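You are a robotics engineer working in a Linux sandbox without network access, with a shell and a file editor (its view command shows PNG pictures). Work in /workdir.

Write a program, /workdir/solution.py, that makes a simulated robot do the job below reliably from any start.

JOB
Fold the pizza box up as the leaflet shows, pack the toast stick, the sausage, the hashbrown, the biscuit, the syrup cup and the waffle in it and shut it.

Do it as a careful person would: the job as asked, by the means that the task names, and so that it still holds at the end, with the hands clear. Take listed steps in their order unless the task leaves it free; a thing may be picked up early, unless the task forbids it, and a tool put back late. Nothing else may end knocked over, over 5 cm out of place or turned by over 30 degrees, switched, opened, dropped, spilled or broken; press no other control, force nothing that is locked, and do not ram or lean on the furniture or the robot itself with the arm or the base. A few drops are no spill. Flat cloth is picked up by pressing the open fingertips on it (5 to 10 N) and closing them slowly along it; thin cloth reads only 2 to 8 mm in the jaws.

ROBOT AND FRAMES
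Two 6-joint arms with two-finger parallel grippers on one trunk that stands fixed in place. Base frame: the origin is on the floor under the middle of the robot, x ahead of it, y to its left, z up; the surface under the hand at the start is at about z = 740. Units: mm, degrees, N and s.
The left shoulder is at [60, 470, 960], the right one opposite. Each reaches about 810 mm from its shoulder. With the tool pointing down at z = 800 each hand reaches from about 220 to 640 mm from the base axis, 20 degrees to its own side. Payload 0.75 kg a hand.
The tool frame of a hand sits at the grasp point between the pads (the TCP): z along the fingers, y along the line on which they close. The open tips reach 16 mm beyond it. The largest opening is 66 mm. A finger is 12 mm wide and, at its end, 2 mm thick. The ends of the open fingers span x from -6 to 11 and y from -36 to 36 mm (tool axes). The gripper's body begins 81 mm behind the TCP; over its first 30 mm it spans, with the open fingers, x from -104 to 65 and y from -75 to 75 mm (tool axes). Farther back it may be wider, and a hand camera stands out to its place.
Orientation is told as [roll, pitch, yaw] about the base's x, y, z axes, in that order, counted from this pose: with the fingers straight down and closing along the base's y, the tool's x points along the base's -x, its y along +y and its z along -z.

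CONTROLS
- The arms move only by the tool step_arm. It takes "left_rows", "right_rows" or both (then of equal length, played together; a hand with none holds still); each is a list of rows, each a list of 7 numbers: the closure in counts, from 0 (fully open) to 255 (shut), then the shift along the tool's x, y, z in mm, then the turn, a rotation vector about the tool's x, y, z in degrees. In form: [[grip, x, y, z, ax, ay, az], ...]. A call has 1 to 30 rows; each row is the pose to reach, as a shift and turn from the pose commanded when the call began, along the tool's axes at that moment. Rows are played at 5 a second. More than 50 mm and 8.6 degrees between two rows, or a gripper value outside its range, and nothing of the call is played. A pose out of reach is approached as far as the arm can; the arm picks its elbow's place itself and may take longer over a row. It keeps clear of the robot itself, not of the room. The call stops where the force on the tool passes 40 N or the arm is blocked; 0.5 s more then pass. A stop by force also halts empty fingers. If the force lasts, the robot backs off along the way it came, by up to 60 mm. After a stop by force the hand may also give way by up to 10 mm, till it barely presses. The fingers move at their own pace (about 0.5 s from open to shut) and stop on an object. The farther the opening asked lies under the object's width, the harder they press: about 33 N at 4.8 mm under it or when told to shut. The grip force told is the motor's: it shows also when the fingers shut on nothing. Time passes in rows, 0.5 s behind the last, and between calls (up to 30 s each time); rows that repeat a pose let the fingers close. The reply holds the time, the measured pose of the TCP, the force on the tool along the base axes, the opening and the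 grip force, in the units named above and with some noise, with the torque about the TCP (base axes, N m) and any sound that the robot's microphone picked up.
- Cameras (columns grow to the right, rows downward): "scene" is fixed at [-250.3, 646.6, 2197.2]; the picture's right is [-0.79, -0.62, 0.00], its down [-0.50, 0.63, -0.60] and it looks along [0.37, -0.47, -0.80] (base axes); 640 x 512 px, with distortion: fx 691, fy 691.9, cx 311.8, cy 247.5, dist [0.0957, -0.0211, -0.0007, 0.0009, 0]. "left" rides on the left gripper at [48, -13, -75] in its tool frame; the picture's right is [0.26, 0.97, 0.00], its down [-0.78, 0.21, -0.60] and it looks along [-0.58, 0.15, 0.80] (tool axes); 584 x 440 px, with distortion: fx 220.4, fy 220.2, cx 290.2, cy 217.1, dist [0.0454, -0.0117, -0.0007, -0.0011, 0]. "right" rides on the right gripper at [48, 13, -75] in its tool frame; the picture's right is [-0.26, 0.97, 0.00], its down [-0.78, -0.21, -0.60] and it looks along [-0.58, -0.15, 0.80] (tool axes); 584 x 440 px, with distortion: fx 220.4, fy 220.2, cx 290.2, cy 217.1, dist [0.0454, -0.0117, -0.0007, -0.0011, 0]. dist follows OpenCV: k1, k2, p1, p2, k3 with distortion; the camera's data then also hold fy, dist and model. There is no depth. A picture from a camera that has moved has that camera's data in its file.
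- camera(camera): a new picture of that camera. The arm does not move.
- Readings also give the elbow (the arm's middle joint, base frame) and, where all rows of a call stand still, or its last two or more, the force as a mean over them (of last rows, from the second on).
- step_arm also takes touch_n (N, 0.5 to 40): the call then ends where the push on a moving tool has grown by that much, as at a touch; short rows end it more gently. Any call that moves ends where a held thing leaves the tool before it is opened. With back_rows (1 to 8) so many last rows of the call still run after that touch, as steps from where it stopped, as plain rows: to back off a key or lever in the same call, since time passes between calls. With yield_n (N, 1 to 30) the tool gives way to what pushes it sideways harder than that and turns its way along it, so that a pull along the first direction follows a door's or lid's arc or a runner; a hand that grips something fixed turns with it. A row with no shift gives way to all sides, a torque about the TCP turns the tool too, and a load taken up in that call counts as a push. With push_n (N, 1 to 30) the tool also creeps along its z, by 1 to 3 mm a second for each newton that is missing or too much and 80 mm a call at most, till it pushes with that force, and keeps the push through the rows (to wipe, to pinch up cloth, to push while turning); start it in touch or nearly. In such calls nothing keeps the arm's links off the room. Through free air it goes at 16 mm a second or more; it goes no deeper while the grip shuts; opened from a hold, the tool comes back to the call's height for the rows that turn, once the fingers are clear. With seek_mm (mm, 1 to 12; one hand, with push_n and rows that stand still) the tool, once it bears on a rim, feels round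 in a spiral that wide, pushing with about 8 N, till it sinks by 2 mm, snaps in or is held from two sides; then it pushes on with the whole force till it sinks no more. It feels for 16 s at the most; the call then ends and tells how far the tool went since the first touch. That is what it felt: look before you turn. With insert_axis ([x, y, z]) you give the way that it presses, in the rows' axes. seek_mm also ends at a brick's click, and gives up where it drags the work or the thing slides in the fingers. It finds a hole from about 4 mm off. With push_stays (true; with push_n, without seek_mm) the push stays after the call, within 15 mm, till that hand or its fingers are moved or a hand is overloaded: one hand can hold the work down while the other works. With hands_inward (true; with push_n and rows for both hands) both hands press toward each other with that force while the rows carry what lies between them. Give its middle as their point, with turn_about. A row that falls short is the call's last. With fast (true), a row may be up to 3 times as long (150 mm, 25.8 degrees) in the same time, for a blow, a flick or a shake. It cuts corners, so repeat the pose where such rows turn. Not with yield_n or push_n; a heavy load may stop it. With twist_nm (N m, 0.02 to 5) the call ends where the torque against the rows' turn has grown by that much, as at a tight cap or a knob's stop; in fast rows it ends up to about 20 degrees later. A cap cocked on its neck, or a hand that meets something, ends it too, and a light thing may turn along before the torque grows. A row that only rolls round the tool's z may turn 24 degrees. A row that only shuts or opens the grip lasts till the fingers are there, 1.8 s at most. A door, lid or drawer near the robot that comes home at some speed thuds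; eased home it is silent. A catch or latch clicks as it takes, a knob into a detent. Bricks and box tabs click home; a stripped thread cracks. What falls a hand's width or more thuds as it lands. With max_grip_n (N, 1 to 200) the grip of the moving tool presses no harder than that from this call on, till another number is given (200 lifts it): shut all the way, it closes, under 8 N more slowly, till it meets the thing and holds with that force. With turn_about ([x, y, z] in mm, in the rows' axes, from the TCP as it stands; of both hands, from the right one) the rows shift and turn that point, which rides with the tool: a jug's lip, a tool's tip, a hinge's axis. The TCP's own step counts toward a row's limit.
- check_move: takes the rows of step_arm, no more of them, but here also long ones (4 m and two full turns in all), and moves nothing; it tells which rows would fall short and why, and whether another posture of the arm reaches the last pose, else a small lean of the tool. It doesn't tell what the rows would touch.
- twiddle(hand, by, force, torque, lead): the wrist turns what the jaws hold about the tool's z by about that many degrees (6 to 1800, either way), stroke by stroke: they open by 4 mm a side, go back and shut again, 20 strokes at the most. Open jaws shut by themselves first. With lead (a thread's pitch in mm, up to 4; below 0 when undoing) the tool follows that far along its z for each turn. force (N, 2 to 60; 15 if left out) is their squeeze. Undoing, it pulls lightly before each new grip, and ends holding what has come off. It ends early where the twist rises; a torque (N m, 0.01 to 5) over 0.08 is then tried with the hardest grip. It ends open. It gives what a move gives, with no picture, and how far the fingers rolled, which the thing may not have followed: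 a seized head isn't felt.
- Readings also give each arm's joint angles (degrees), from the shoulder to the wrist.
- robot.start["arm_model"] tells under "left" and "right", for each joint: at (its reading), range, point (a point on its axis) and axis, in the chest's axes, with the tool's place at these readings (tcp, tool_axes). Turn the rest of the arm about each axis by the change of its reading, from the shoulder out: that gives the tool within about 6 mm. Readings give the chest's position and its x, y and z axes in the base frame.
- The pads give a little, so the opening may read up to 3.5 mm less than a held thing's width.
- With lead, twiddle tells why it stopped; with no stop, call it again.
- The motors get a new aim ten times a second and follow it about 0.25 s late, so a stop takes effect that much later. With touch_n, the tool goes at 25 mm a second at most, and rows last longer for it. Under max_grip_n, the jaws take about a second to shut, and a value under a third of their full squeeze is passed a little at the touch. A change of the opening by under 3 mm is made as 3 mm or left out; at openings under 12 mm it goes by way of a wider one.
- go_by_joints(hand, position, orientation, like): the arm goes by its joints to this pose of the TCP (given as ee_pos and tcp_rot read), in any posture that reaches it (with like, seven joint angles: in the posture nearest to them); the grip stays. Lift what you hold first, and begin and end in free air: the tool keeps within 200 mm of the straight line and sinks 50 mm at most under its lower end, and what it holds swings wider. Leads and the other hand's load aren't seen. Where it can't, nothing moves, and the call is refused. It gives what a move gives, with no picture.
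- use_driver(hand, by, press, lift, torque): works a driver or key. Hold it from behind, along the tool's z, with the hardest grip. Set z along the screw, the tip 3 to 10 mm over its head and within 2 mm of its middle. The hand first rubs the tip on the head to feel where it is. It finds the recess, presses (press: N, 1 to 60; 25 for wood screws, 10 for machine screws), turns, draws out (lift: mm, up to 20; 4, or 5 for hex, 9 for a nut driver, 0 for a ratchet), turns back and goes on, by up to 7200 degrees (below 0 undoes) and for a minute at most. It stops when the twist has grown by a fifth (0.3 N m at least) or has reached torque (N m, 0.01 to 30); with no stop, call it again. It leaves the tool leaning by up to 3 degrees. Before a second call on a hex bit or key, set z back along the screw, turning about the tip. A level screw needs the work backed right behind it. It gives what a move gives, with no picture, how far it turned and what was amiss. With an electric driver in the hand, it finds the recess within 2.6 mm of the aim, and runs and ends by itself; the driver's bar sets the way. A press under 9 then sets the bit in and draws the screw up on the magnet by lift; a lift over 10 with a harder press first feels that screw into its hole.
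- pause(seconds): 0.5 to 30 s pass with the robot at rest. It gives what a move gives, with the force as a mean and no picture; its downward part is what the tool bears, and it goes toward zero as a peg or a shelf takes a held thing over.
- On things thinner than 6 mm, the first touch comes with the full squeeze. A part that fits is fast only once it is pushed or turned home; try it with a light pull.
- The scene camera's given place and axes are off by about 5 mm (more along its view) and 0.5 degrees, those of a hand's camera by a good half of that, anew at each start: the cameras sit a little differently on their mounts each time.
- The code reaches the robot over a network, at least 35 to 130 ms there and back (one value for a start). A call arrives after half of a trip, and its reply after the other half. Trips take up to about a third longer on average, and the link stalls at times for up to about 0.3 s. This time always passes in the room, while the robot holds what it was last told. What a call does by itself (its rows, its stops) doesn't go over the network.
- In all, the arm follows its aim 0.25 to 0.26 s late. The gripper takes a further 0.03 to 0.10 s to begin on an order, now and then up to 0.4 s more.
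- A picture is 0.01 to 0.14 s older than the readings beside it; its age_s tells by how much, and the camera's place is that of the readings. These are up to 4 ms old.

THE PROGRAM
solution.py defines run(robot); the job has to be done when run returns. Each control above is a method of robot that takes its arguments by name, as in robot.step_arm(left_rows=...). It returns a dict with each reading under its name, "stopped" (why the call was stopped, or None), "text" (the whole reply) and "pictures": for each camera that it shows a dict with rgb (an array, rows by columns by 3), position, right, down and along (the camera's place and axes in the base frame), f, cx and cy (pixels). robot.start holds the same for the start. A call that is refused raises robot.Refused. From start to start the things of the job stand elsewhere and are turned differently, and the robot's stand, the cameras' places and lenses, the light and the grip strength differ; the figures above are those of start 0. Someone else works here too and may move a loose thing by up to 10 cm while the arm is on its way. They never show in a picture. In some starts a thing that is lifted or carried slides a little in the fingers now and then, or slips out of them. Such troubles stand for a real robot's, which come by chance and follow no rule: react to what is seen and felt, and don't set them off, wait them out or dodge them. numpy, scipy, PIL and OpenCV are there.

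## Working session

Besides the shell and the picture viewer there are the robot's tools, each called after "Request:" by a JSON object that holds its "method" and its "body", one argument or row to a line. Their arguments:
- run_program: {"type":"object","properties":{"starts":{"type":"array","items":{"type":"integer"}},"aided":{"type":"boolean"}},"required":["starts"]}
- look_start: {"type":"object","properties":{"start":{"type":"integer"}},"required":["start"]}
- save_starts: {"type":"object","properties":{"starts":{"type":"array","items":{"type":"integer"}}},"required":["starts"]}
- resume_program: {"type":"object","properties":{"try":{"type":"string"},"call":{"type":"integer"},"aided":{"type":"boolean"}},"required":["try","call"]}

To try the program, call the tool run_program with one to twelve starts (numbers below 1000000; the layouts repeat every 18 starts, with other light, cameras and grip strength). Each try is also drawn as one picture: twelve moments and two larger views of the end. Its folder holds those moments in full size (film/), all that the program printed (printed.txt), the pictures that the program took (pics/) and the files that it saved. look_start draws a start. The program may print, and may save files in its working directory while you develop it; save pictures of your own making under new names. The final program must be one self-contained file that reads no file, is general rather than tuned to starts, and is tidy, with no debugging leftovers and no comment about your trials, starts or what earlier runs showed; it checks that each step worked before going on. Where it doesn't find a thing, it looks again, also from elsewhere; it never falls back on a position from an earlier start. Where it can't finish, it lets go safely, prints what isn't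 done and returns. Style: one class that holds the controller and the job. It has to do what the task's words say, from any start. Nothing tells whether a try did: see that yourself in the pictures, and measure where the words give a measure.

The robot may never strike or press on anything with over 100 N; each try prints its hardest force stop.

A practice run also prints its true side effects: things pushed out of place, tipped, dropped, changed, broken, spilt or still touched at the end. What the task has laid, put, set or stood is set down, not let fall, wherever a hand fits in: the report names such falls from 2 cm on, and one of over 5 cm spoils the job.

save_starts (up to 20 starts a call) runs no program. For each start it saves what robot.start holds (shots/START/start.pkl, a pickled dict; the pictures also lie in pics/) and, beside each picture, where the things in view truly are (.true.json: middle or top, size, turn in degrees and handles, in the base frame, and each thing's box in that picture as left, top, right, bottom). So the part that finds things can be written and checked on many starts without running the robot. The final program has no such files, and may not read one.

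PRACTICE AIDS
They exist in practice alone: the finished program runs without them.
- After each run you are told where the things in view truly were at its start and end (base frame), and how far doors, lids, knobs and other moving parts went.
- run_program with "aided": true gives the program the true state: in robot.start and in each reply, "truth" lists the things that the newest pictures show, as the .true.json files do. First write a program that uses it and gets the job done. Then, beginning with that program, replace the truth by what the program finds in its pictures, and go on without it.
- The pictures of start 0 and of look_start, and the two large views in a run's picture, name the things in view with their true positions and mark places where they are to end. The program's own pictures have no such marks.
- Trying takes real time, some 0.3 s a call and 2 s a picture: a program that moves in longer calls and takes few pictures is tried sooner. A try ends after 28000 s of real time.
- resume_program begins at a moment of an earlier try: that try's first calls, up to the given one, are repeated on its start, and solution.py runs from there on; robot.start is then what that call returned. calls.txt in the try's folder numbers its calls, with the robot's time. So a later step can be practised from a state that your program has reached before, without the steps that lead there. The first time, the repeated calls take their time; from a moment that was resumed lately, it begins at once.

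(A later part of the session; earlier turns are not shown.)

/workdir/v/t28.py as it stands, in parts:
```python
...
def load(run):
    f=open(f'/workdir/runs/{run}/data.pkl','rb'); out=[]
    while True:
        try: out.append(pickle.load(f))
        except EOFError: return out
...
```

```bash
cd /workdir; sed -n '/def back_cost/,$p' src/e_walls.py
```

```text
    def back_cost(self, spot):
        """The cost of holding the tray with the left hand while the right one works on the lid."""
        reach = np.linalg.norm(spot(0, 20) - SHOULDER["left"][:2], axis=1)
        return (0.3 * excess(reach - 580) + 2 * excess(reach - 690) + 2 * excess(BEAM + 110 - spot(0, 20)[:, 0])
                + 1.5 * excess(np.linalg.norm(spot(-150, 150) - SHOULDER["right"][:2], axis=1) - 570)
                + 3 * excess(90 - on_map(self.support, spot(0, 0)))
                + self.upright_cost(spot(88, -80), 0) + self.upright_cost(spot(-88, -80), 90)
                + np.minimum(*(self.upright_cost(spot(s * 92, 65), 90) + self.upright_cost(spot(s * 92, -330), 80)
                               for s in (1, -1))))

    def pin_tray(self):
        """The left hand presses both fingertips on the floor or, where it can't reach that, on the front wall's top."""
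        def pose(sense, place, lean, yaw, height=0.0):
            return (self.at(*place) + Z * height,
                    turn(Z * yaw) @ turn(self.way(-lean, 0, 0)) @ self.tool(-Z, X * sense), OPEN)

        def cost(way):
            strain = self.strain("left", [pose(*way, 70), pose(*way)])
            if strain == np.inf:
                return strain
            middles, radii = arm_balls("left", inverse("left", *pose(*way)[:2]), OPEN)
            gap = min(clearance(middles[6:], radii[6:], walls), (middles[:, 2] - radii)[12:].min() - TABLE - 22)
            rear = (self.local(middles)[:, 1] - radii)[12:17].min()  # the right hand works behind this
            return strain + 3 * excess(9 - gap) + 2 * excess(5 - rear) + abs(way[3]) / 10 + way[1][1] / 5 + 1.6 * way[1][2]

        walls = self.solids(["front", "inner", *SIDES])
        way = min([*product((1, -1), product((-20, 0, 20), (22, 34, 46), [CARD + 2]), (22, 30, 38), range(-30, 31, 10)),
                   *product((1, -1), [(0, 98, 58)], (25, 35, 45), (-5, 0, 5))], key=cost)
        self.log("pin tray", way)
        self.travel("left", *pose(*way, 12))
        self.settle("left")
        self.press("left", pose(*way), 20 if way[1][2] < 10 else 12)
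        return partial(pose, *way)

    def tuck_ear(self, side):
        """Squeezes a back ear toward its side wall, so that it no longer sticks out over the back wall."""
        s = SIDES[side]

        def pose(sense, angle, radius, height=0.0):
            cos, sin = np.cos(np.radians(angle)), np.sin(np.radians(angle))
            behind = self.at(s * (96.5 - radius * sin + 3 * cos), -98 - radius * cos - 3 * sin, 12 + height)
            outside = self.at(s * np.interp(angle, [80, 160], [120, 108]), -57, 12 + height)
            return self.spanning(behind + unit(outside - behind) * min(np.linalg.norm(outside - behind), OPEN),
                                 behind, -Z, sense)

        sweep = ((45, 24), (80, 27), (110, 31), (135, 35), (163, 38))
        pose = partial(pose, min((1, -1), key=lambda sense: self.strain("right", [pose(sense, *step) for step in sweep])))
        self.travel("right", *pose(*sweep[0], 55))
        self.settle("right")
        self.move("right", pose(*sweep[0]), speed=9)
        self.peek("behind ear")
        self.squeeze = 15.0
        self.move("right", *[pose(*step) for step in sweep[1:]], speed=5)
        self.peek("tucked")
        self.call("pause", seconds=HOLD)
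        self.move("right", *[pose(*step) for step in sweep[-2:0:-1]], speed=8)
        self.move("right", pose(*sweep[1], 60), speed=20)
        self.peek("ear free")
        self.state[FOLD[side + " back ear"]] = 92

    def raise_back(self):
        """Takes a wing between the fingers and bends first the back wall and then the lid, so that the lid stays up."""
        def pose(s, sense, along, back, lid, width=0.0, height=0.0):
            rotation, shift = self.lid_pose(back, lid)
            return (rotation @ vec(s * 90.5, along, 22 + height) + shift,
                    rotation @ turn(X * 45) @ turn(Y * -3 * s) @ turn(Z * 90 * sense) @ DOWN, width)

        start = self.state[LID]
        up = list(np.linspace(start + [8, 3], (86, 3), 9))
        over = list(np.linspace(up[-1], (34, 58), 6)[1:])
        cost, way = min((self.strain("right", [pose(*way, *angles) for angles in [start] + up + over]) + way[2] / 3, way)
                        for way in product((1, -1), (1, -1), (-262, -230)))
        self.log("wing", way, cost - way[2] / 3)
        if cost == np.inf:
            raise Failed("the right hand can't reach the wings")
        pose = partial(pose, *way)
        self.travel("right", *pose(*start, 40, 45))
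        self.settle("right")
        self.move("right", pose(*start, 40), speed=12)
        self.squeeze = 14.0
        self.grip("right", 0, rows=5)
        self.peek("wing held")
        if not 0.8 < self.opening() < 5:
            raise Failed("the wing isn't between the fingers")
        self.expect_lid(35, 30)
        for swing in (up, over):
            for angles in swing:
                self.move("right", pose(*angles), speed=8)
                self.strive("right")
            self.call("pause", seconds=HOLD)
        self.move("right", pose(40, 40), pose(42, 26), speed=8)
        self.peek("lowered")
        self.grip("right", 30, rows=2)
        self.peek("let go")
        tip, tool, _ = pose(42, 26)
        self.move("right", (tip - tool[:, 2] * 70, tool), speed=15)
        self.peek("lid free")

    def lid_angle(self):
        """How far the lid has turned from the table; it is shut at 180."""
        return self.state[FOLD["back"]] + self.state[FOLD["lid"]]

    def expect_lid(self, back, lid):
        self.state[LID] = back, lid
        self.forget(LID, [5, 15])
        self.forget(BOX, [6, 6, 2])

    def pushing(self, closing, yaw, y, z, lean, width=0.0):
        """A hand's pose with its tip there, leaning back from it and then turned by a yaw."""
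        return self.at(0, y, z), turn(Z * yaw) @ turn(self.way(lean, 0, 0)) @ self.tool(-Z, closing), width

    @staticmethod
    def straddling(rear, along, slope):
        """The y, z, lean and opening of a hand that has one fingertip at a place behind the upright back wall
        and the other that far along the lid, which has that slope."""
        front = vec(-101.5, 57.2) + turn(Z * slope)[:2, :2] @ (along, CARD / 2)
        run, rise = front - rear
        return *(front + rear) / 2, np.degrees(np.arctan2(rise, run)), np.hypot(run, rise)

    def push_lid(self, speed, **poses):
        """Takes the lid one step on; tells whether it gave way, as it does unless it is caught on something."""
        tracks = {hand: self.track(hand, [pose], speed) for hand, pose in poses.items()}
        rows = max(map(len, tracks.values()))
        self.play({hand: self.track(hand, [pose], speed, least=rows) for hand, pose in poses.items()})
        miss = np.linalg.norm(self.pose("right")[0] - poses["right"][0])
        self.peek(f"push {self.local(poses['right'][0])[1:]} miss {miss:.1f}", "left")
        return miss < 4.5 or np.linalg.norm(self.reading["right_contact_force"]) < 10

    def shut_lid(self):
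        """The right hand pushes the lid over and down, while the left one tucks the flap in behind the front wall.

        The push begins at the lid's crease and sets the back wall upright first: else the wings catch on the back ears.
        Then one finger stays behind the back wall, since the box would slide away from the push on the flap.
        """
        rotation, shift = self.lid_pose(*self.state[LID])
        _, rear, top = self.local(rotation @ vec(0, -346, 0) + shift)
        arc = [(-101.5 - 66 * np.cos(np.radians(a)), 1.5 + 66 * np.sin(np.radians(a)), np.interp(a, [45, 92], [60, 42]))
               for a in np.linspace(np.clip(self.state[FOLD["back"]] + 10, 33, 70), 93, 6)]
        approach = [(min(rear, arc[0][0]) - 40, 80, arc[0][2]), (arc[0][0] - 22, arc[0][1] + 2, arc[0][2])]
        over = arc + [self.straddling(*step) for step in (
            ((-112, 52), 35, 42), ((-107, 47), 52, 32), ((-104, 47), 57, 22))]
        down = [self.straddling((-104, 47), 57, slope) for slope in (15, 9, 4)]
        home = [self.straddling((-109, 66), 57, 4), (6, 69, 20), (8, 55, 20)]
        tuck = [(138, 142), (105, 138), (94, 120), (83, 102), (83, 80), (84, 66), (89, 66)]
        ways = [(closing, yaw) for closing in (Y, -Y) for yaw in range(-30, 16, 15)]
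        pushing = partial(self.pushing, *min(ways, key=lambda way: abs(way[1]) / 2 + self.strain(
            "right", [self.pushing(*way, *step) for step in approach + over + home], alone=True)))
        closing, yaw, lean = min(product((Y, -Y), range(-45, 46, 15), (-48, -40)), key=lambda way: abs(way[1]) / 3 + way[2] + self.strain(
            "left", [self.pushing(*way[:2], *place, way[2]) for place in tuck + [(105, 32)]], alone=True))
        guiding = partial(self.pushing, closing, yaw, lean=lean)
        self.log("shut", pushing.args, closing, yaw, lean, self.lid_angle(), self.strain("right", [pushing(*step) for step in approach + over + down], alone=True), self.strain("left", [guiding(*place) for place in tuck + [(105, 32)]], alone=True))
        self.squeeze = 10.0
        self.travel("left", *guiding(*tuck[0]))
        with suppress(Failed):
            self.sight_tray(self.shoot("left"))
        self.move("left", guiding(130, 60), guiding(116, 32), speed=14)
        self.settle("left")
        self.move("left", guiding(106, 32), speed=4)
        self.travel("right", *pushing(*approach[0]), height=TABLE + min(top, 200) + 40)
        self.move("right", pushing(*approach[1]), speed=10)
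        self.settle("right", tries=2)
        self.peek("behind", "left")
        self.expect_lid(80, 60)
        if not all(self.push_lid(6, right=pushing(*step)) for step in over):
            raise Failed("the lid is caught")
        self.move("left", guiding(135, 45), guiding(*tuck[0]), guiding(*tuck[1]), speed=14)
        for hand in HANDS:
            self.settle(hand, tries=2)
        self.snap("left", "before")
        self.move("left", guiding(*tuck[2]), speed=4)
        for depth in (0, 6, 12):
            guides = [guiding(y - depth, z) for y, z in tuck[3:]]
            self.push_lid(4, right=pushing(*over[-1]), left=guides[0])
            self.settle("left", tries=2)
            self.snap("scene", "tucked"); self.tell("tucked", "left")
            if all(self.push_lid(3, right=pushing(*step), left=guide) for step, guide in zip(down, guides[1:])):
                break
        else:
            raise Failed("the flap is caught on the front wall")
        self.snap("left", "in")
        self.move("left", guiding(110, 76), guiding(140, 110), speed=8)
        self.peek("left off", "left")
        self.move("right", pushing(*home[0]), pushing(*home[1]), speed=6)
        self.peek("slid", "left")
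        self.press("right", pushing(*home[2]), 6)
        self.peek("pressed", "left")
        self.call("pause", seconds=HOLD)
        self.move("right", pushing(8, 70, 20), speed=3)
        self.peek("eased", "left")
        self.move("right", pushing(-20, 160, 20), speed=15)
        self.peek("released", "left")
        self.expect_lid(88, 91)
```

```bash
cd /workdir; ls runs/082_start296 | grep -E 'ov_07[456]'; python3 - <<'E'
import cv2,numpy as np,glob
a=cv2.imread('runs/082_start296/ov_0750_look.png'); b=cv2.imread('runs/082_start296/ov_0761_look.png')
print(a.shape,b.shape)
a=cv2.resize(a,(1000,800)); b=cv2.resize(b,(800,603)); b=np.vstack([b,np.zeros((197,800,3),np.uint8)])
cv2.imwrite('v/a.png',np.hstack([a,b]))
E
sed -n '1,75p' src/c_wplace.py
```

```text
ov_0750_look.png
ov_0751_look.png
ov_0761_look.png
(1024, 1280, 3) (880, 1168, 3)
    # ------------------------------------------------------------------ finding the box and moving it

    def look(self, camera="right", least=16):
        self.observe(self.shoot(camera), least)

    def angle(self, name):
        """A fold's angle; 0 while it is in doubt."""
        return self.state[FOLD[name]] * (self.covariance[FOLD[name], FOLD[name]] < 7 ** 2)

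    def disturb(self, name, angle):
        """Notes that a panel is being worked on, and should end at about that angle."""
        self.assume(name, angle, 11)
        self.forget(BOX, [5, 5, 2])
        for other in CREASES:
            self.forget(FOLD[other], 3 * (self.state[FOLD[other]] > 20) * (name in family(other)))

    def park(self, hand, place=None):
        place = PARKED[hand] if place is None else place
        if np.linalg.norm(self.pose(hand)[0] - place) > 30:
            self.travel(hand, place, DOWN, OPEN)

    @staticmethod
    def handy(tip):
        """The nearest place to this one at which the upright right hand can hover."""
        radial = (tip - SHOULDER["right"]) * [1, 1, 0]
        return tip + X * excess(BEAM + 115 - tip[0]) - unit(radial) * excess(np.linalg.norm(radial) - 520)

    def view(self, point, heading):
        """Brings the right hand near a point of the box's frame, with its camera turned about that way."""
        tip = self.handy(self.at(*point))
        tools = (turn(Z * (self.state[BOX][2] + heading + extra)) @ DOWN for extra in (0, 20, -20, 40, -40))
        tool = next((tool for tool in tools if self.reaches("right", tip, tool, 6)), DOWN)
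        self.travel("right", tip, tool, OPEN)

    def relocate(self):
        """Finds the box anew. The right hand's camera has the first look while the lid lies flat; for the scene
        camera, the right arm goes out of the way. Where no picture shows much of the box, less will do."""
        flat, pictures = self.state[FOLD["back"]] < 15, []
        self.park("left")
        self.forget(BOX, [40, 40, 12])
        for place in [None] * int(flat) + [PARKED["right"], *ASIDE] + [None] * int(not flat):
            if place is None:
                self.view((10, -80, 210 if flat else 260), 0)
            else:
                self.park("right", place)
            pictures.append(self.shoot("right" if place is None else "scene"))
            with suppress(Failed):
                return self.observe(pictures[-1], 55)
        for picture in pictures:
            with suppress(Failed):
                return self.observe(picture, 36)
        raise Failed("the box can't be found")

    def best_place(self, costs, bother):
        """Among poses of the box, the one at which one of these ways of doing a step costs least.

        A cost is a function of `spot`, which tells where a point of the box lies in each pose; moving the box
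        at all costs `bother`.
        Returns the pose, the side wall by which to move the box there, and the best way's index.
        """
        walls = [side for side in SIDES if self.angle(side) > 66]
        steps = np.arange(-20, 21) * 12.0
        moves = np.stack(np.meshgrid(steps, steps, np.arange(-10, 11) * 6.0 if walls else [0.0]), -1).reshape(-1, 3)
        moving = moves.any(1)

        def spot(x, y, share=1.0):
            poses = self.state[BOX] + moves * share
            cos, sin = np.cos(np.radians(poses[:, 2])), np.sin(np.radians(poses[:, 2]))
            return poses[:, :2] + np.stack([cos * x - sin * y, sin * x + cos * y], -1)

        edges = self.local(self.edge_points(self.state, EDGE_PLACE))
        front, standing = max(edges[:, 1].max(), 104) + 2, edges[edges[:, 2] > 15][::6, :2]
        rim = np.concatenate([np.linspace(a, b, 8) for s in (1, -1) for a, b in (
            ((0, front), (s * 95, front)), ((s * 95, front), (s * 150, min(front - 45, 150))),
            ((s * 150, min(front - 45, 150)), (s * 150, -100)), ((s * 150, -100), (s * 136, -325)),
```

View /workdir/v/a.png

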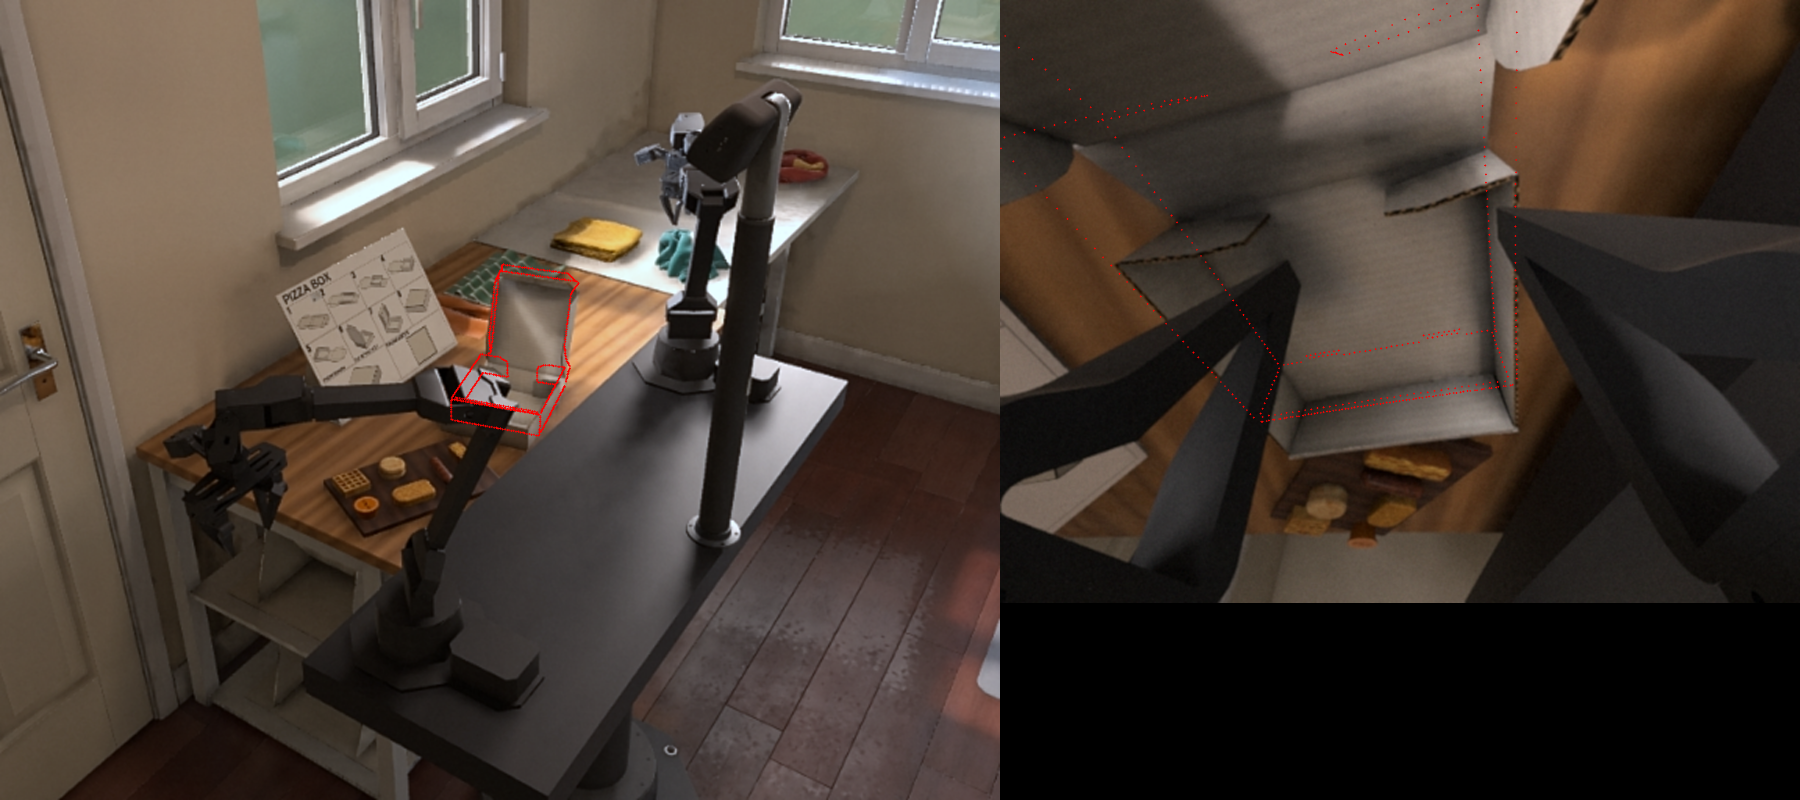

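```bash
cd /workdir; sed -n '/def assume/,$p' src/c_vision.py
```

```text
    def assume(self, name, angle, spread):
        """Takes a fold to be at an angle, whatever was thought of it."""
        self.covariance[FOLD[name], :] = self.covariance[:, FOLD[name]] = 0
        self.state[FOLD[name]] = angle
        self.forget(FOLD[name], spread)

    def edge_points(self, state, local):
        poses = panel_poses(state)
        points = np.zeros_like(local)
        for name, (rotation, shift) in poses.items():
            mine = EDGE_PANEL == name
            points[mine] = local[mine] @ rotation.T + shift
        return points

    def hidden(self, eye, points, state):
        """Which of the box's edge points don't show: on a flat crease, or behind a food or another panel."""
        covered = (EDGE_FOLD >= 0) & (state[EDGE_FOLD] < 60)
        for name, pose in self.things.items():
            if name in PACKING:
                size, corner = THINGS[name][:2]
                for height in (pose[2] + 3, pose[2] + size[2]):
                    share = (height - eye[2]) / (points[:, 2] - eye[2])
                    hit = (eye + (points - eye) * share[:, None] - pose[:3]) @ turn(Z * pose[3])
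                    covered |= (share > 0) & (share < 1.05) & (outline_distance(hit, size, corner) < 8)
        for name, (rotation, shift) in panel_poses(state).items():
            a, b = (eye - shift) @ rotation - Z * CARD / 2, (points - shift) @ rotation - Z * CARD / 2
            crosses = (a[2] * b[:, 2] < 0) & (np.abs(b[:, 2]) > CARD / 2 + 0.5) & (EDGE_PANEL != name)
            outline = np.float32(PANELS[name][3])
            for i in np.flatnonzero(crosses & ~covered):
                hit = a + (b[i] - a) * a[2] / (a[2] - b[i, 2])
                covered[i] = cv2.pointPolygonTest(outline, (hit[0], hit[1]), True) > -3
        return covered

    @staticmethod
    def tints(picture):
        """The picture's blue, in which card is bright, and its warmth, in which wood is."""
        rgb = cv2.GaussianBlur(picture["rgb"].astype(np.float32), (0, 0), 0.7)
        return rgb[..., 2], np.log((rgb[..., 0] + 8) / (rgb[..., 2] + 8))

    def search(self, picture, panels, step):
        """The state with the box moved, by some steps of that many mm, to where its outline best parts card from wood."""
        blue, warmth = self.tints(picture)
        card, wood = (warmth < PALE) & (blue > 55), warmth > WARM
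        eye, axes = self.camera_pose(picture)
        points = self.edge_points(self.state, EDGE_PLACE + Z * CARD / 2)
        out = self.edge_points(self.state, EDGE_PLACE + Z * CARD / 2 + EDGE_OUT) - points
        pick = np.flatnonzero(~self.hidden(eye, points, self.state) & np.isin(EDGE_PANEL, panels))[::2]
        ray = unit(points - eye)
        out = unit(out - ray * (out * ray).sum(1, keepdims=True))
        margin = (0.7 * step + 2 * np.linalg.norm(points - eye, axis=1) / picture["f"])[:, None]
        steps = np.arange(-10, 11)
        shifts = np.stack(np.meshgrid(steps, steps, [0]), -1).reshape(-1, 1, 3)
        middle, best = self.at(0, 0, 0), (-np.inf,)
        for yaw in np.arange(-8, 9) * 0.35 * step:
            spots = []
            for side in (-1, 1):
                moved = ((points + side * margin * out)[pick] - middle) @ turn(Z * yaw).T + middle + shifts * step
                ahead = (moved - eye) @ axes
                spot = np.round(pixels(picture, ahead)).astype(int)
                inside = np.all((spot >= 0) & (spot < card.shape[::-1]), -1) & in_view(ahead)
                spots.append((spot[..., 1] * inside, spot[..., 0] * inside))
            score = ((card[spots[0]] & wood[spots[1]]).sum(1) - 0.5 * (wood[spots[0]] & inside).sum(1)
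                     - 0.5 * np.linalg.norm(shifts[:, 0], axis=1) - 1.5 * abs(yaw) / step)
            best = max(best, (score.max(), *shifts[score.argmax(), 0, :2] * step, yaw))
        state = self.state.copy()
        state[BOX] += best[1:]
        return state

    def silhouette(self, picture, state, panels):
        """The part of the picture that these panels cover, less a narrow rim."""
        eye, axes = self.camera_pose(picture, state)
        poses, mask = panel_poses(state), np.zeros(picture["rgb"].shape[:2], np.uint8)
        for name in panels:
            corners, (rotation, shift) = np.array(PANELS[name][3]), poses[name]
            rim = np.concatenate(np.linspace(corners, np.roll(corners, -1, 0), 12, axis=1))
            ahead = (rim @ rotation[:, :2].T + shift - eye) @ axes
            if in_view(ahead).sum() > 2:
                cv2.fillPoly(mask, [np.int32(pixels(picture, ahead[in_view(ahead)]) + 0.5)], 1)
        return np.float32(cv2.erode(mask, np.ones((5, 5))))

    def fit_edges(self, picture, state, prior, panels):
        """Fits the state, from a guess, to the cut edges of these panels."""
        blue, warmth = self.tints(picture)
        trust = np.linalg.inv(self.covariance)
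        loose = np.diag(self.covariance) > 1e-4
        for limit in (24, 14, 8, 5, 3, 3):
            eye, axes = self.camera_pose(picture, state)
            floor = self.edge_points(state, EDGE_PLACE)
            up = self.edge_points(state, EDGE_PLACE + Z) - floor
            local = EDGE_PLACE + np.outer(((eye - floor) * up).sum(1) > 0, Z * CARD)

            def seen(state, at=local):
                return self.project(picture, self.edge_points(state, at), state)

            spot = seen(state)
            normal = unit(seen(state, local + EDGE_WAY) - spot)[:, ::-1] * [-1, 1]
            normal *= np.sign(((seen(state, local + EDGE_OUT) - spot) * normal).sum(1))[:, None]
            slope = np.zeros((len(spot), STATE_SIZE))
            slope[:, loose] = np.stack([((seen(state + d) - spot) * normal).sum(1) / 0.01
                                        for d in np.eye(STATE_SIZE)[loose] * 0.01], 1)
            points = self.edge_points(state, local)
            visible = (np.isin(EDGE_PANEL, panels) & in_view((points - eye) @ axes) & ~self.hidden(eye, points, state)
                       & np.all((spot > 4) & (spot < vec(*blue.shape[::-1]) - 5), 1))
            doubt = np.sqrt(np.einsum("ij,jk,ik->i", slope, self.covariance, slope))
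            span = np.minimum(limit, 3 + 3 * doubt)[:, None]
            steps = np.arange(-limit - 4, limit + 4.01, 0.5)
            where = spot[:, None] + steps[:, None] * normal[:, None]
            b, w = sample(blue, where), sample(warmth, where)
            steps = steps[8:-8]
            fall = b[:, 6:-10] - b[:, 10:-6]
            card_ends = (w[:, 2:-14] < PALE) & (b[:, 2:-14] > 55) & (np.maximum(w[:, 13:-3], w[:, 16:]) > w[:, 2:-14] + 0.25)
            score = fall * card_ends * (np.abs(steps) <= span) * (1 - 0.3 * (steps / span) ** 2)
            k, i = score[:, 1:-1].argmax(1) + 1, np.arange(len(spot))
            before, peak, after = fall[i, k - 1], fall[i, k], fall[i, k + 1]
            usable = visible & (score[i, k] > 12) & (peak >= before) & (peak >= after)
            miss = steps[k] + 0.25 * (before - after) / np.minimum(before - 2 * peak + after, -1e-6)
            step = np.zeros(STATE_SIZE)
            for round_ in range(6):
                noise = max(0.5, limit / (3 + 1.5 * round_))
                weight = usable * 0.2 / noise ** 2 / (1 + ((miss - slope @ step) / noise) ** 2) ** 2
                posterior = np.linalg.inv(slope.T @ (slope * weight[:, None]) + trust)
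                step = posterior @ (slope.T @ (weight * miss) - trust @ (state - prior))
            state = state + step
        wooden = (w > np.interp(b, [35, 55], [0.66, WARM])) & (b > 15)  # card in shade is rather warm too
        wrong = visible & wooden[:, :6].all(1) & (sample(self.silhouette(picture, state, panels), where[:, 2]) > 0.5)
        return Fit(state, (posterior + posterior.T) / 2, (usable & (np.abs(miss - slope @ step) < 1.2)).sum(), wrong.sum())

    def observe(self, picture, least=16):
        """Corrects the state by a picture of the box, trying several guesses where the doubt is wide. The foods
        in the box go along."""
        self.state[WOBBLE] = 0
        self.covariance[WOBBLE, :] = self.covariance[:, WOBBLE] = 0
        self.forget(WOBBLE, [0.7, 0.7, 0.7, 0.2, 0.2, 0.2])
        for index in FOLD.values():  # a standing panel may have crept
            if self.state[index] > 20 and self.covariance[index, index] > FIXED:
                self.covariance[index, index] = max(self.covariance[index, index], 5)
        doubt = np.sqrt(np.diag(self.covariance))
        unsure = [name for name in CREASES if doubt[FOLD[name]] > 10]
        panels = [name for name in PANELS if not any(name in family(other) for other in unsure)]
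        guesses = [self.state] + [self.search(picture, panels, step)
                                  for step, least in ((3.5, 1), (11.0, 10)) if doubt[BOX][2] > least]
        wrist = np.eye(STATE_SIZE)[JOINTS.get(picture["name"], slice(0))][3:] * doubt
        if wrist.max(initial=0) > 2:
            guesses += [self.state + 1.6 * vec(*signs) @ wrist for signs in product((-1, 0, 1), repeat=3) if sum(signs) % 2]

        def best_of(fits):
            return max(fits, key=lambda fit: fit.right - fit.wrong - SURPRISE * (
                (fit.state - self.state) @ np.linalg.solve(self.covariance, fit.state - self.state)))

        best = known = best_of(self.fit_edges(picture, guess, self.state, panels) for guess in guesses)
        for name in unsure:
            panels += [name] + [other for other in family(name) if other not in unsure]
            folds, angles = (LID, LID_POSES) if name == "lid" else ([FOLD[name]], [[0], [35], [65], [90]])
            guesses = np.tile([best.state, self.state], (len(angles) + 1, 1, 1))
            guesses[1:, :, folds] = np.array(angles)[:, None]
            best = best_of(self.fit_edges(picture, guess, prior, panels) for guess, prior in guesses)
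        self.seen(picture, best)
        for fit in (best, known):
            if fit.right >= least + 3 * fit.wrong:
                inside = {name: (self.local(pose[:3]), pose[3] - self.state[BOX][2])
                          for name, pose in self.things.items() if name in PACKING and pose[2] == TABLE + CARD}
                self.state, self.covariance = fit.state, fit.covariance
                self.things.update({name: vec(*self.at(*place), yaw + self.state[BOX][2]) for name, (place, yaw) in inside.items()})
                return
        raise Failed("the box isn't where it was")

    # ------------------------------------------------------------------ the box's frame

    def at(self, x, y, z):
        """A point of the box's frame in the base frame."""
        return turn(Z * self.state[BOX][2]) @ vec(x, y, z) + vec(*self.state[BOX][:2], TABLE)

    def way(self, x, y, z):
        return turn(Z * self.state[BOX][2]) @ vec(x, y, z)

    def local(self, point):
        return (point - self.at(0, 0, 0)) @ turn(Z * self.state[BOX][2])

    def tool(self, along, closing):
        """Tool axes with the fingers along one direction of the box's frame, closing along another."""
        z = unit(self.way(*along))
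        x = unit(np.cross(self.way(*closing), z))
        return np.array([x, np.cross(z, x), z]).T
```

```bash
cd /workdir; grep -n -E '^(PARKED|ASIDE|SHOULDER|BEAM|SURPRISE)' -A1 src/a_head.py; ls runs/082_start303 | grep -v -E '^(shot|ov_|mark)'; ls runs/082_start303/film; awk -F'[][ ]' '$2>=805' runs/082_start303/log.txt | grep -v -E 'spot' | sed -E 's/ +/ /g; s/tilt 0//; s/ (NFE|FFE|near|far|front|top|inner|NBE|FBE)=[0-9]+( |$)/ /g; s/ (NFE|FFE|near|far|front|top|inner|NBE|FBE)=[0-9]+( |$)/ /g' | cut -c1-200 | tail -50
```

```text
23:SHOULDER = {"left": np.array([60.0, 470.0, 960.0]), "right": np.array([60.0, -470.0, 960.0])}
24-MIRROR = {"left": np.array([-1, 1, 1, -1, 1, -1]), "right": np.ones(6)}
--
38:PARKED = {"left": np.array([220.0, 620.0, 1060.0]), "right": np.array([190.0, -700.0, 1060.0])}
39:ASIDE = np.array([[430.0, -700.0, 960.0], [300.0, -300.0, 1090.0]])  # there the right arm hides other things than when parked
40:BEAM = 200.0  # no part of a hand may come nearer to the robot's frame than this x
41-
--
87:SURPRISE = 0.5  # how many edge points a fit must gain for each squared spread by which it departs from what was expected
88-FIXED = 1e-3  # the doubt about a fold that can't move
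calls.txt
data.pkl
film
film.png
log.txt
pics
printed.txt
solution.py
00_0s.png
01_45s.png
02_119s.png
03_213s.png
04_348s.png
05_558s.png
06_851s.png
07_1055s.png
08_1302s.png
09_1502s.png
10_1826s.png
11_1988s.png
[805 1775s] shut (array([0., 1., 0.]), -15) [0. 1. 0.] -45 -48 65.3588248438121 0.11937775919092826 10.251389437731511
[807 1785s] look left 37/0 d [-0.8 1.4 -0.9] top=83~0/80 NBE=91~4/88
[812 1799s] behind tip [ 0.3 -171.8 48.4] err [ 0.3 0.1 -0. ] w 0.0 gf 5.1 F [-0.7 1. 0.3] box (318, -248, 741, 29, 0) back=36 lid=30 NW=96 
[813 1801s] push [-149.9 46.4] miss 2.2 tip [ -0.1 -151.9 45.5] err [-0.1 -2. -0.9] w 0.0 gf 5.6 F [ 2.4 -2.7 -1.7] box (318, -247, 741, 29, 0) back=43 lid=30 NW=96 
[814 1802s] push [-141.3 54.1] miss 3.0 tip [ -1. -144.1 54.2] err [-1. -2.8 0. ] w 0.0 gf 4.8 F [ 0.3 -0.7 -1.5] box (318, -247, 741, 29, 0) back=52 lid=30 NW=96 
[815 1804s] push [-131.6 60.3] miss 3.0 tip [ -0.9 -134.3 60.6] err [-0.9 -2.8 0.3] w 0.0 gf 4.9 F [ 1.8 -2.6 0. ] box (318, -247, 741, 29, 0) back=62 lid=32 NW=96 
[816 1805s] push [-120.9 64.6] miss 2.9 tip [ -2. -122.5 66. ] err [-2. -1.6 1.4] w 0.0 gf 5.5 F [-1.3 1.2 0.7] box (318, -247, 741, 29, 0) back=72 lid=35 NW=96 
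[817 1807s] push [-109.6 67. ] miss 2.5 tip [ -1. -111.9 67.1] err [-1. -2.3 0.1] w 0.0 gf 5.2 F [ 1.1 -2.2 -1. ] box (318, -247, 741, 29, 0) back=81 lid=36 NW=96 
[818 1808s] push [-98. 67.4] miss 2.7 tip [ -1.5 -100.3 67.4] err [-1.5 -2.3 -0. ] w 0.0 gf 5.9 F [-0.8 -1.4 -0.4] box (318, -247, 741, 29, 0) back=90 lid=39 NW=96 
[819 1809s] push [-94.2 66.9] miss 3.1 tip [ -0.9 -97.2 67.5] err [-0.9 -2.9 0.7] w 46.5 gf 0.0 F [ 0. -3. -0.4] box (319, -247, 741, 29, 0) back=90 lid=47 NW=96 
[820 1811s] push [-82.6 66.5] miss 3.4 tip [ 0.1 -86. 66.4] err [ 0.1 -3.4 -0.2] w 62.4 gf 0.2 F [ 0.5 -3.1 0.2] box (319, -246, 741, 29, 0) back=90 lid=56 flap=66 
[821 1812s] push [-76.6 63.5] miss 7.1 tip [ -0.3 -83.7 64. ] err [-0.3 -7.1 0.5] w 62.4 gf 0.6 F [ 0.9 -5.1 1.6] box (319, -246, 741, 29, 0) back=90 lid=64 flap=66 
[828 1824s] push [-76.6 63.5] miss 0.7 tip [ 0.3 -76.7 64.1] err [ 0.3 -0.1 0.6] w 62.7 gf 1.5 F [-0.2 -2.4 2.8] box (315, -240, 741, 29, 0) back=90 lid=64 flap=116 
[831 1826s] tucked tip [-1.5 83.9 99. ] err [-1.5 0.9 -3. ] w 0.0 gf 17.7 F [ 0. -2.1 -0.2] box (315, -240, 741, 29, 0) back=90 FW=92 lid=64 flap=116 NW=96
[832 1829s] push [-75.4 60.2] miss 4.4 tip [ -0.1 -79.4 62. ] err [-0.1 -4. 1.8] w 61.9 gf 0.0 F [-1.6 -4.9 6.9] box (315, -240, 741, 29, 0) back=86 FW=92 lid=74 flap=114 NW=96
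[833 1831s] push [-74.7 57.3] miss 7.4 tip [ 1.1 -81.5 59.9] err [ 1.1 -6.8 2.6] w 61.9 gf 0.1 F [-1.3 -5.1 7.8] box (318, -242, 741, 29, 0) back=86 FW=92 lid=79 flap=108 NW=96
[834 1832s] push [-74.4 54.8] miss 7.6 tip [ 2.5 -79.1 60.1] err [ 2.5 -4.8 5.3] w 61.9 gf 0.0 F [-1.3 -3.9 8.2] box (319, -240, 741, 29, 0) back=88 FW=92 lid=79 flap=106 NW=96
[836 1835s] left off tip [ 2.3 -75.5 58.2] err [ 2.3 -1.2 3.3] w 62.1 gf 0.0 F [-2.1 -1.5 3.6] box (318, -239, 741, 29, 0) back=90 FW=92 lid=80 flap=95 NW=96
[837 1840s] slid tip [-1.4 7.7 68.2] err [-1.4 1.7 -0.8] w 0.0 gf 4.3 F [-1.2 0.4 -1.3] box (310, -222, 741, 28, 0) inner=100 back=88 FW=92 lid=85 flap=92 NW=96
[838 1842s] pressed tip [-0.8 9.2 56. ] err [-0.8 1.2 1. ] w 0.0 gf 4.6 F [-0.3 0.1 3. ] box (310, -222, 741, 28, 0) inner=100 back=88 FW=92 lid=93 flap=87 NW=96
[840 1859s] eased tip [ 0.3 10. 69.8] err [ 0.3 2. -0.2] w 0.0 gf 5.0 F [ 3.2 -1. -1.3] box (310, -222, 741, 28, 0) inner=100 back=88 FW=92 lid=93 flap=87 NW=96
[841 1862s] released tip [ -0.6 -16.4 159.6] err [-0.6 3.6 -0.4] w 0.0 gf 4.5 F [ 1.2 -0.2 -0.4] box (310, -222, 741, 28, 0) back=88 FW=92 lid=93 flap=87 NW=96
[845 1874s] look right 8/3 d [ 15.4 -13. 1.5] top=83~0/79 back=89~5/88 lid=62~21/93 flap=71~2/87
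[845 1874s] RETRY shut the box isn't where it was
[849 1885s] look scene 144/0 d [ 5.3 0.2 -1.5] back=86~2/nan lid=97~2/nan
[849 1885s] shut (array([0., 1., 0.]), 0) [0. 1. 0.] -45 -48 183.23528600753622 0.07341384044969411 6.706726403262881
[851 1894s] look left 47/0 d [ 1.7 2.4 -1.2] top=83~0/79 lid=97~2/93 flap=71~2/87
[855 1905s] behind tip [ 0.4 -146.4 66.3] err [ 0.4 -0.3 0.7] w 0.0 gf 19.3 F [ 1.5 -1.3 -0.6] box (310, -222, 741, 28, 0) inner=100 back=88 lid=93 flap=87 NW=96
[856 1907s] push [-124.1 63.5] miss 0.9 tip [ 0.2 -124.8 64. ] err [ 0.2 -0.8 0.4] w 0.0 gf 19.1 F [ 1.8 -1.7 -0.8] box (310, -222, 741, 28, 0) inner=100 back=88 lid=93 flap=87 NW=96
[857 1908s] push [-119. 65.1] miss 1.4 tip [ -0.1 -118.9 66.5] err [-0.1 0.1 1.3] w 0.0 gf 18.9 F [-0.3 0. -0.4] box (310, -222, 741, 28, 0) inner=100 back=88 lid=93 flap=87 NW=96
[858 1909s] push [-113.9 66.3] miss 0.9 tip [ 0. -113.8 67.2] err [0. 0.1 0.9] w 0.0 gf 19.0 F [0.1 0.5 0. ] box (310, -222, 741, 28, 0) inner=100 back=88 lid=93 flap=87 NW=96
[859 1910s] push [-108.6 67.1] miss 1.2 tip [ 0.3 -109.7 67.4] err [ 0.3 -1.1 0.3] w 0.0 gf 19.5 F [ 0.7 0.3 -0.4] box (310, -222, 741, 28, 0) inner=100 back=88 lid=93 flap=87 NW=96
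[860 1912s] push [-103.3 67.5] miss 1.3 tip [ 0.1 -104.7 67.6] err [ 0.1 -1.3 0.1] w 0.0 gf 18.9 F [0.4 0.7 0.3] box (310, -222, 741, 28, 0) inner=100 back=88 lid=93 flap=87 NW=96
[861 1913s] push [-98. 67.4] miss 0.5 tip [ -0.2 -98.2 67.8] err [-0.2 -0.2 0.4] w 0.0 gf 19.0 F [ 0. 0.7 -2.1] box (310, -222, 741, 28, 0) inner=100 back=88 lid=93 flap=87 NW=96
[862 1914s] push [-94.2 66.9] miss 0.9 tip [ -0.2 -94.6 67.7] err [-0.2 -0.3 0.8] w 46.3 gf 0.0 F [-0.1 -0.3 -0.7] box (310, -222, 741, 28, 0) inner=100 back=88 lid=93 flap=87 NW=96
[863 1915s] push [-82.6 66.5] miss 2.8 tip [ 1.1 -85.2 66. ] err [ 1.1 -2.6 -0.5] w 62.1 gf 0.5 F [ 0.4 -1.1 0.1] box (310, -222, 741, 28, 0) inner=100 back=88 lid=93 flap=87 NW=96
[864 1917s] push [-76.6 63.5] miss 4.4 tip [ 0.6 -80.8 62.4] err [ 0.6 -4.2 -1.1] w 62.4 gf 0.8 F [ 0.4 -2.7 -1.7] box (310, -222, 741, 28, 0) inner=100 back=90 lid=90 flap=90 NW=96
[872 1930s] push [-76.6 63.5] miss 0.8 tip [ 0.2 -77.2 64. ] err [ 0.2 -0.6 0.6] w 62.1 gf 0.4 F [ 0.8 -1.4 -0.2] box (310, -222, 741, 28, 0) inner=100 back=90 lid=91 flap=89 NW=96
[875 1932s] tucked tip [ 1.1 82.4 101.1] err [ 1.1 -0.6 -0.9] w 0.0 gf 6.0 F [-0.4 0.3 0.4] box (310, -222, 741, 28, 0) inner=100 back=90 lid=91 flap=89 NW=96
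[876 1935s] push [-75.4 60.2] miss 0.9 tip [ -0.7 -75.7 60.5] err [-0.7 -0.3 0.3] w 62.1 gf 0.1 F [ 0.2 -1. -0.8] box (310, -222, 741, 28, 0) inner=100 back=89 lid=92 flap=89 NW=96
[877 1937s] push [-74.7 57.3] miss 1.3 tip [ -0.8 -74.7 58.3] err [-0.8 0. 1. ] w 62.1 gf 0.0 F [-0.4 -1.2 -0.2] box (310, -222, 741, 28, 0) inner=100 back=89 lid=92 flap=88 NW=96
[878 1938s] push [-74.4 54.8] miss 1.6 tip [ -1.1 -73.9 55.9] err [-1.1 0.5 1. ] w 62.1 gf 0.7 F [-0.7 -1. -0.8] box (310, -222, 741, 28, 0) inner=100 back=88 lid=93 flap=87 NW=96
[880 1941s] left off tip [ -1. -73.8 56.2] err [-1. 0.5 1.3] w 62.1 gf 0.4 F [-0.6 0.2 -0.7] box (310, -222, 741, 28, 0) inner=100 back=88 lid=93 flap=87 NW=96
[881 1946s] slid tip [-2.5 7.1 69.9] err [-2.5 1.1 0.9] w 0.0 gf 4.2 F [-0.5 -0.2 -0.1] box (310, -222, 741, 28, 0) inner=100 back=88 lid=93 flap=87 NW=96
[884 1950s] pressed tip [-2. 7.9 54.8] err [-2. -0.1 -0.2] w 0.0 gf 4.8 F [1.3 0.2 3.1] box (310, -222, 741, 28, 0) inner=100 back=88 lid=93 flap=86 NW=96
[886 1968s] eased tip [ 1.4 10. 72.3] err [1.4 2. 2.3] w 0.0 gf 4.4 F [1.3 0.7 0. ] box (310, -222, 741, 28, 0) inner=100 back=88 lid=94 flap=86 NW=96
[887 1970s] released tip [ -1.3 -18.1 161.7] err [-1.3 1.9 1.7] w 0.0 gf 4.5 F [-0.3 0.7 -1.1] box (310, -222, 741, 28, 0) inner=100 back=88 lid=94 flap=86 NW=96
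[890 1981s] look right 80/0 d [ 0.4 2.8 -1.5] top=83~0/79 inner=97~0/100 back=95~2/88 lid=84~2/94 flap=71~2/86
[891 1988s] MARK stage9 call 891
[891 1988s] MARK end call 891
```

```bash
cd /workdir; sed -n '/def retreat/,/def fold_ear/p' src/d_fold.py; sed -n '/^def arm_balls/,/^def [b-z]/p' src/a_head.py
```

```text
    def retreat(self, hand):
        """Stops pressing, lets go, turns the hand upright over its lower fingertip and lifts it clear."""
        self.squeeze = 200.0
        tip, tool = self.pose(hand)
        self.aim[hand], self.effort[hand], self.width[hand] = self.joints(hand), np.zeros(6), self.opening(hand)
        half = tool[:, 1] * np.copysign(0.5, tool[2, 1])
        lower, wide = tip - half * self.opening(hand) + Z * 4, np.clip(self.opening(hand) + 15, 30, OPEN)
        upright = turn(unit(np.cross(tool[:, 2], -Z)) * max(np.degrees(np.arccos(-tool[2, 2])) - 8, 0))
        if not self.reaches(hand, tip + Z * 95, upright @ tool, 2):
            upright = np.eye(3)
        self.move(hand, (tip + Z, tool), (tip + Z * 2.5, tool), (tip + Z * 4, tool), (lower + half * wide, tool, wide),
                  speed=4)
        tip = lower + upright @ half * wide
        self.move(hand, (tip, upright @ tool), (tip + Z * excess(TABLE + 95 - tip[2]), upright @ tool), speed=20)

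    def withdraw(self, hand):
        """Lets go and draws the hand back along its fingers."""
        tip, tool = self.pose(hand)
        self.aim[hand], self.effort[hand] = self.joints(hand), np.zeros(6)
        width = min(self.opening(hand) + 25 * (self.opening(hand) > 0.8), OPEN)
        self.move(hand, (tip, tool, width))
        if self.reaches(hand, tip - tool[:, 2] * 65, tool, 1):
            self.move(hand, (tip - tool[:, 2] * 65, tool), speed=12)

    def let_go(self):
        """Frees both hands from whatever they hold or touch. A hand that is blocked tries again after the other."""
        free = {hand for hand in HANDS if np.linalg.norm(self.pose(hand)[0] - PARKED[hand]) < 30}
        for hand in ("right", "left") * 2:
            tip, tool = self.pose(hand)
            self.trim[hand] = np.zeros(6)
            if hand not in free:
                with suppress(Failed, self.robot.Refused):
                    if hand == "right" and tip[2] < TABLE + 65 and abs(tool[2, 1]) > 0.25:
                        self.retreat(hand)
                    else:
                        self.withdraw(hand)
                    free.add(hand)

    def attempt(self, step, *arguments, tries=6):
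        """Does a step; where it goes wrong, lets go, finds the box anew and tries again."""
        self.failed_at = []
        for count in range(tries):
            try:
                if count:
                    self.relocate()
                return step(*arguments)
            except (Failed, self.robot.Refused) as trouble:
                self.log("RETRY", step.__name__, trouble)
                self.let_go()
                self.failed_at.append(self.state[BOX][:2].copy())
                if count == tries - 1:
                    raise

    def fold_all(self, fold, cost, ways):
        """Folds some panels, the easiest first; a way is a panel's name and where to work on it."""
        tries = dict.fromkeys(ways, 0)

        def price(way, spot):
            return cost(*way, spot) + 12 * tries[way]

        def fold_easiest():
            way = list(tries)[self.make_room(*[partial(price, way) for way in tries])]
            tries[way] += 1
            fold(*way)
            return way[0]

        while tries:
            done = self.attempt(fold_easiest)
            tries = {way: count for way, count in tries.items() if way[0] != done}
            self.mark(done.replace(" ", "_"))

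    def ear_cost(self, name, corner, spot):
        pin = spot(corner[0] * 76, corner[1] * 60)
        return self.upright_cost(pin, 140) + 5 * excess(40 - on_map(self.support, pin))

    def fold_ear(self, name, corner):
def arm_balls(hand, q, width):
    """Balls that cover the fingers, the hand and the arm: their middles and radii."""
    elbow, wrist, tip, tool, _ = links(hand, q)
    fingers = [(0, s * (width + thickness) / 2, -depth, max(thickness / 2, 4.5))
               for depth, thickness in ((4, 4), (13, 7.5), (24, 12), (37, 17), (52, 23), (70, 26)) for s in (1, -1)]
    balls = np.vstack([fingers, HULL[HULL[:, 2] < -80]])
    return (np.vstack([tip + balls[:, :3] @ tool.T, np.linspace(wrist, elbow, 6)[1:], np.linspace(elbow, SHOULDER[hand], 6)[1:]]),
            np.r_[balls[:, 3], np.full(10, 45)])


def outline_distance(places, size, corner):
```

```bash
cd /workdir; cat runs/082_start303/printed.txt | tail -5 | cut -c1-300; python3 - <<'E'
import cv2,numpy as np,glob
a=cv2.imread('runs/082_start303/film/11_1988s.png'); print(a.shape)
b=cv2.imread('runs/082_start303/ov_0849_look.png')
h=640
a=cv2.resize(a,(a.shape[1]*h//a.shape[0],h)); b=cv2.resize(b,(b.shape[1]*h//b.shape[0],h))
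cv2.imwrite('v/a.png',np.hstack([a,b]))
E
cat shots/15/pics/*scene*.true.json | python3 -c "
import json,sys
d=json.load(sys.stdin)
d=d if isinstance(d,list) else d.get('things',d)
for t in d: print(t['name'],t.get('centre'),t.get('size'))" | grep -v pizza
```

```text
The box is folded, packed and shut.
(400, 640, 3)
toast stick [511.0, -33.0, 762.0] [99.0, 27.0, 20.0]
sausage [452.0, -17.0, 762.0] [85.0, 20.0, 20.0]
hashbrown [365.0, -16.0, 760.0] [80.0, 48.0, 17.0]
biscuit [402.0, 66.0, 764.0] [51.0, 51.0, 24.0]
syrup cup [278.0, 24.0, 763.0] [46.0, 46.0, 22.0]
waffle [323.0, 102.0, 760.0] [55.0, 55.0, 17.0]
serving board [406.0, 15.0, 746.0] [190.0, 300.0, 12.0]
```

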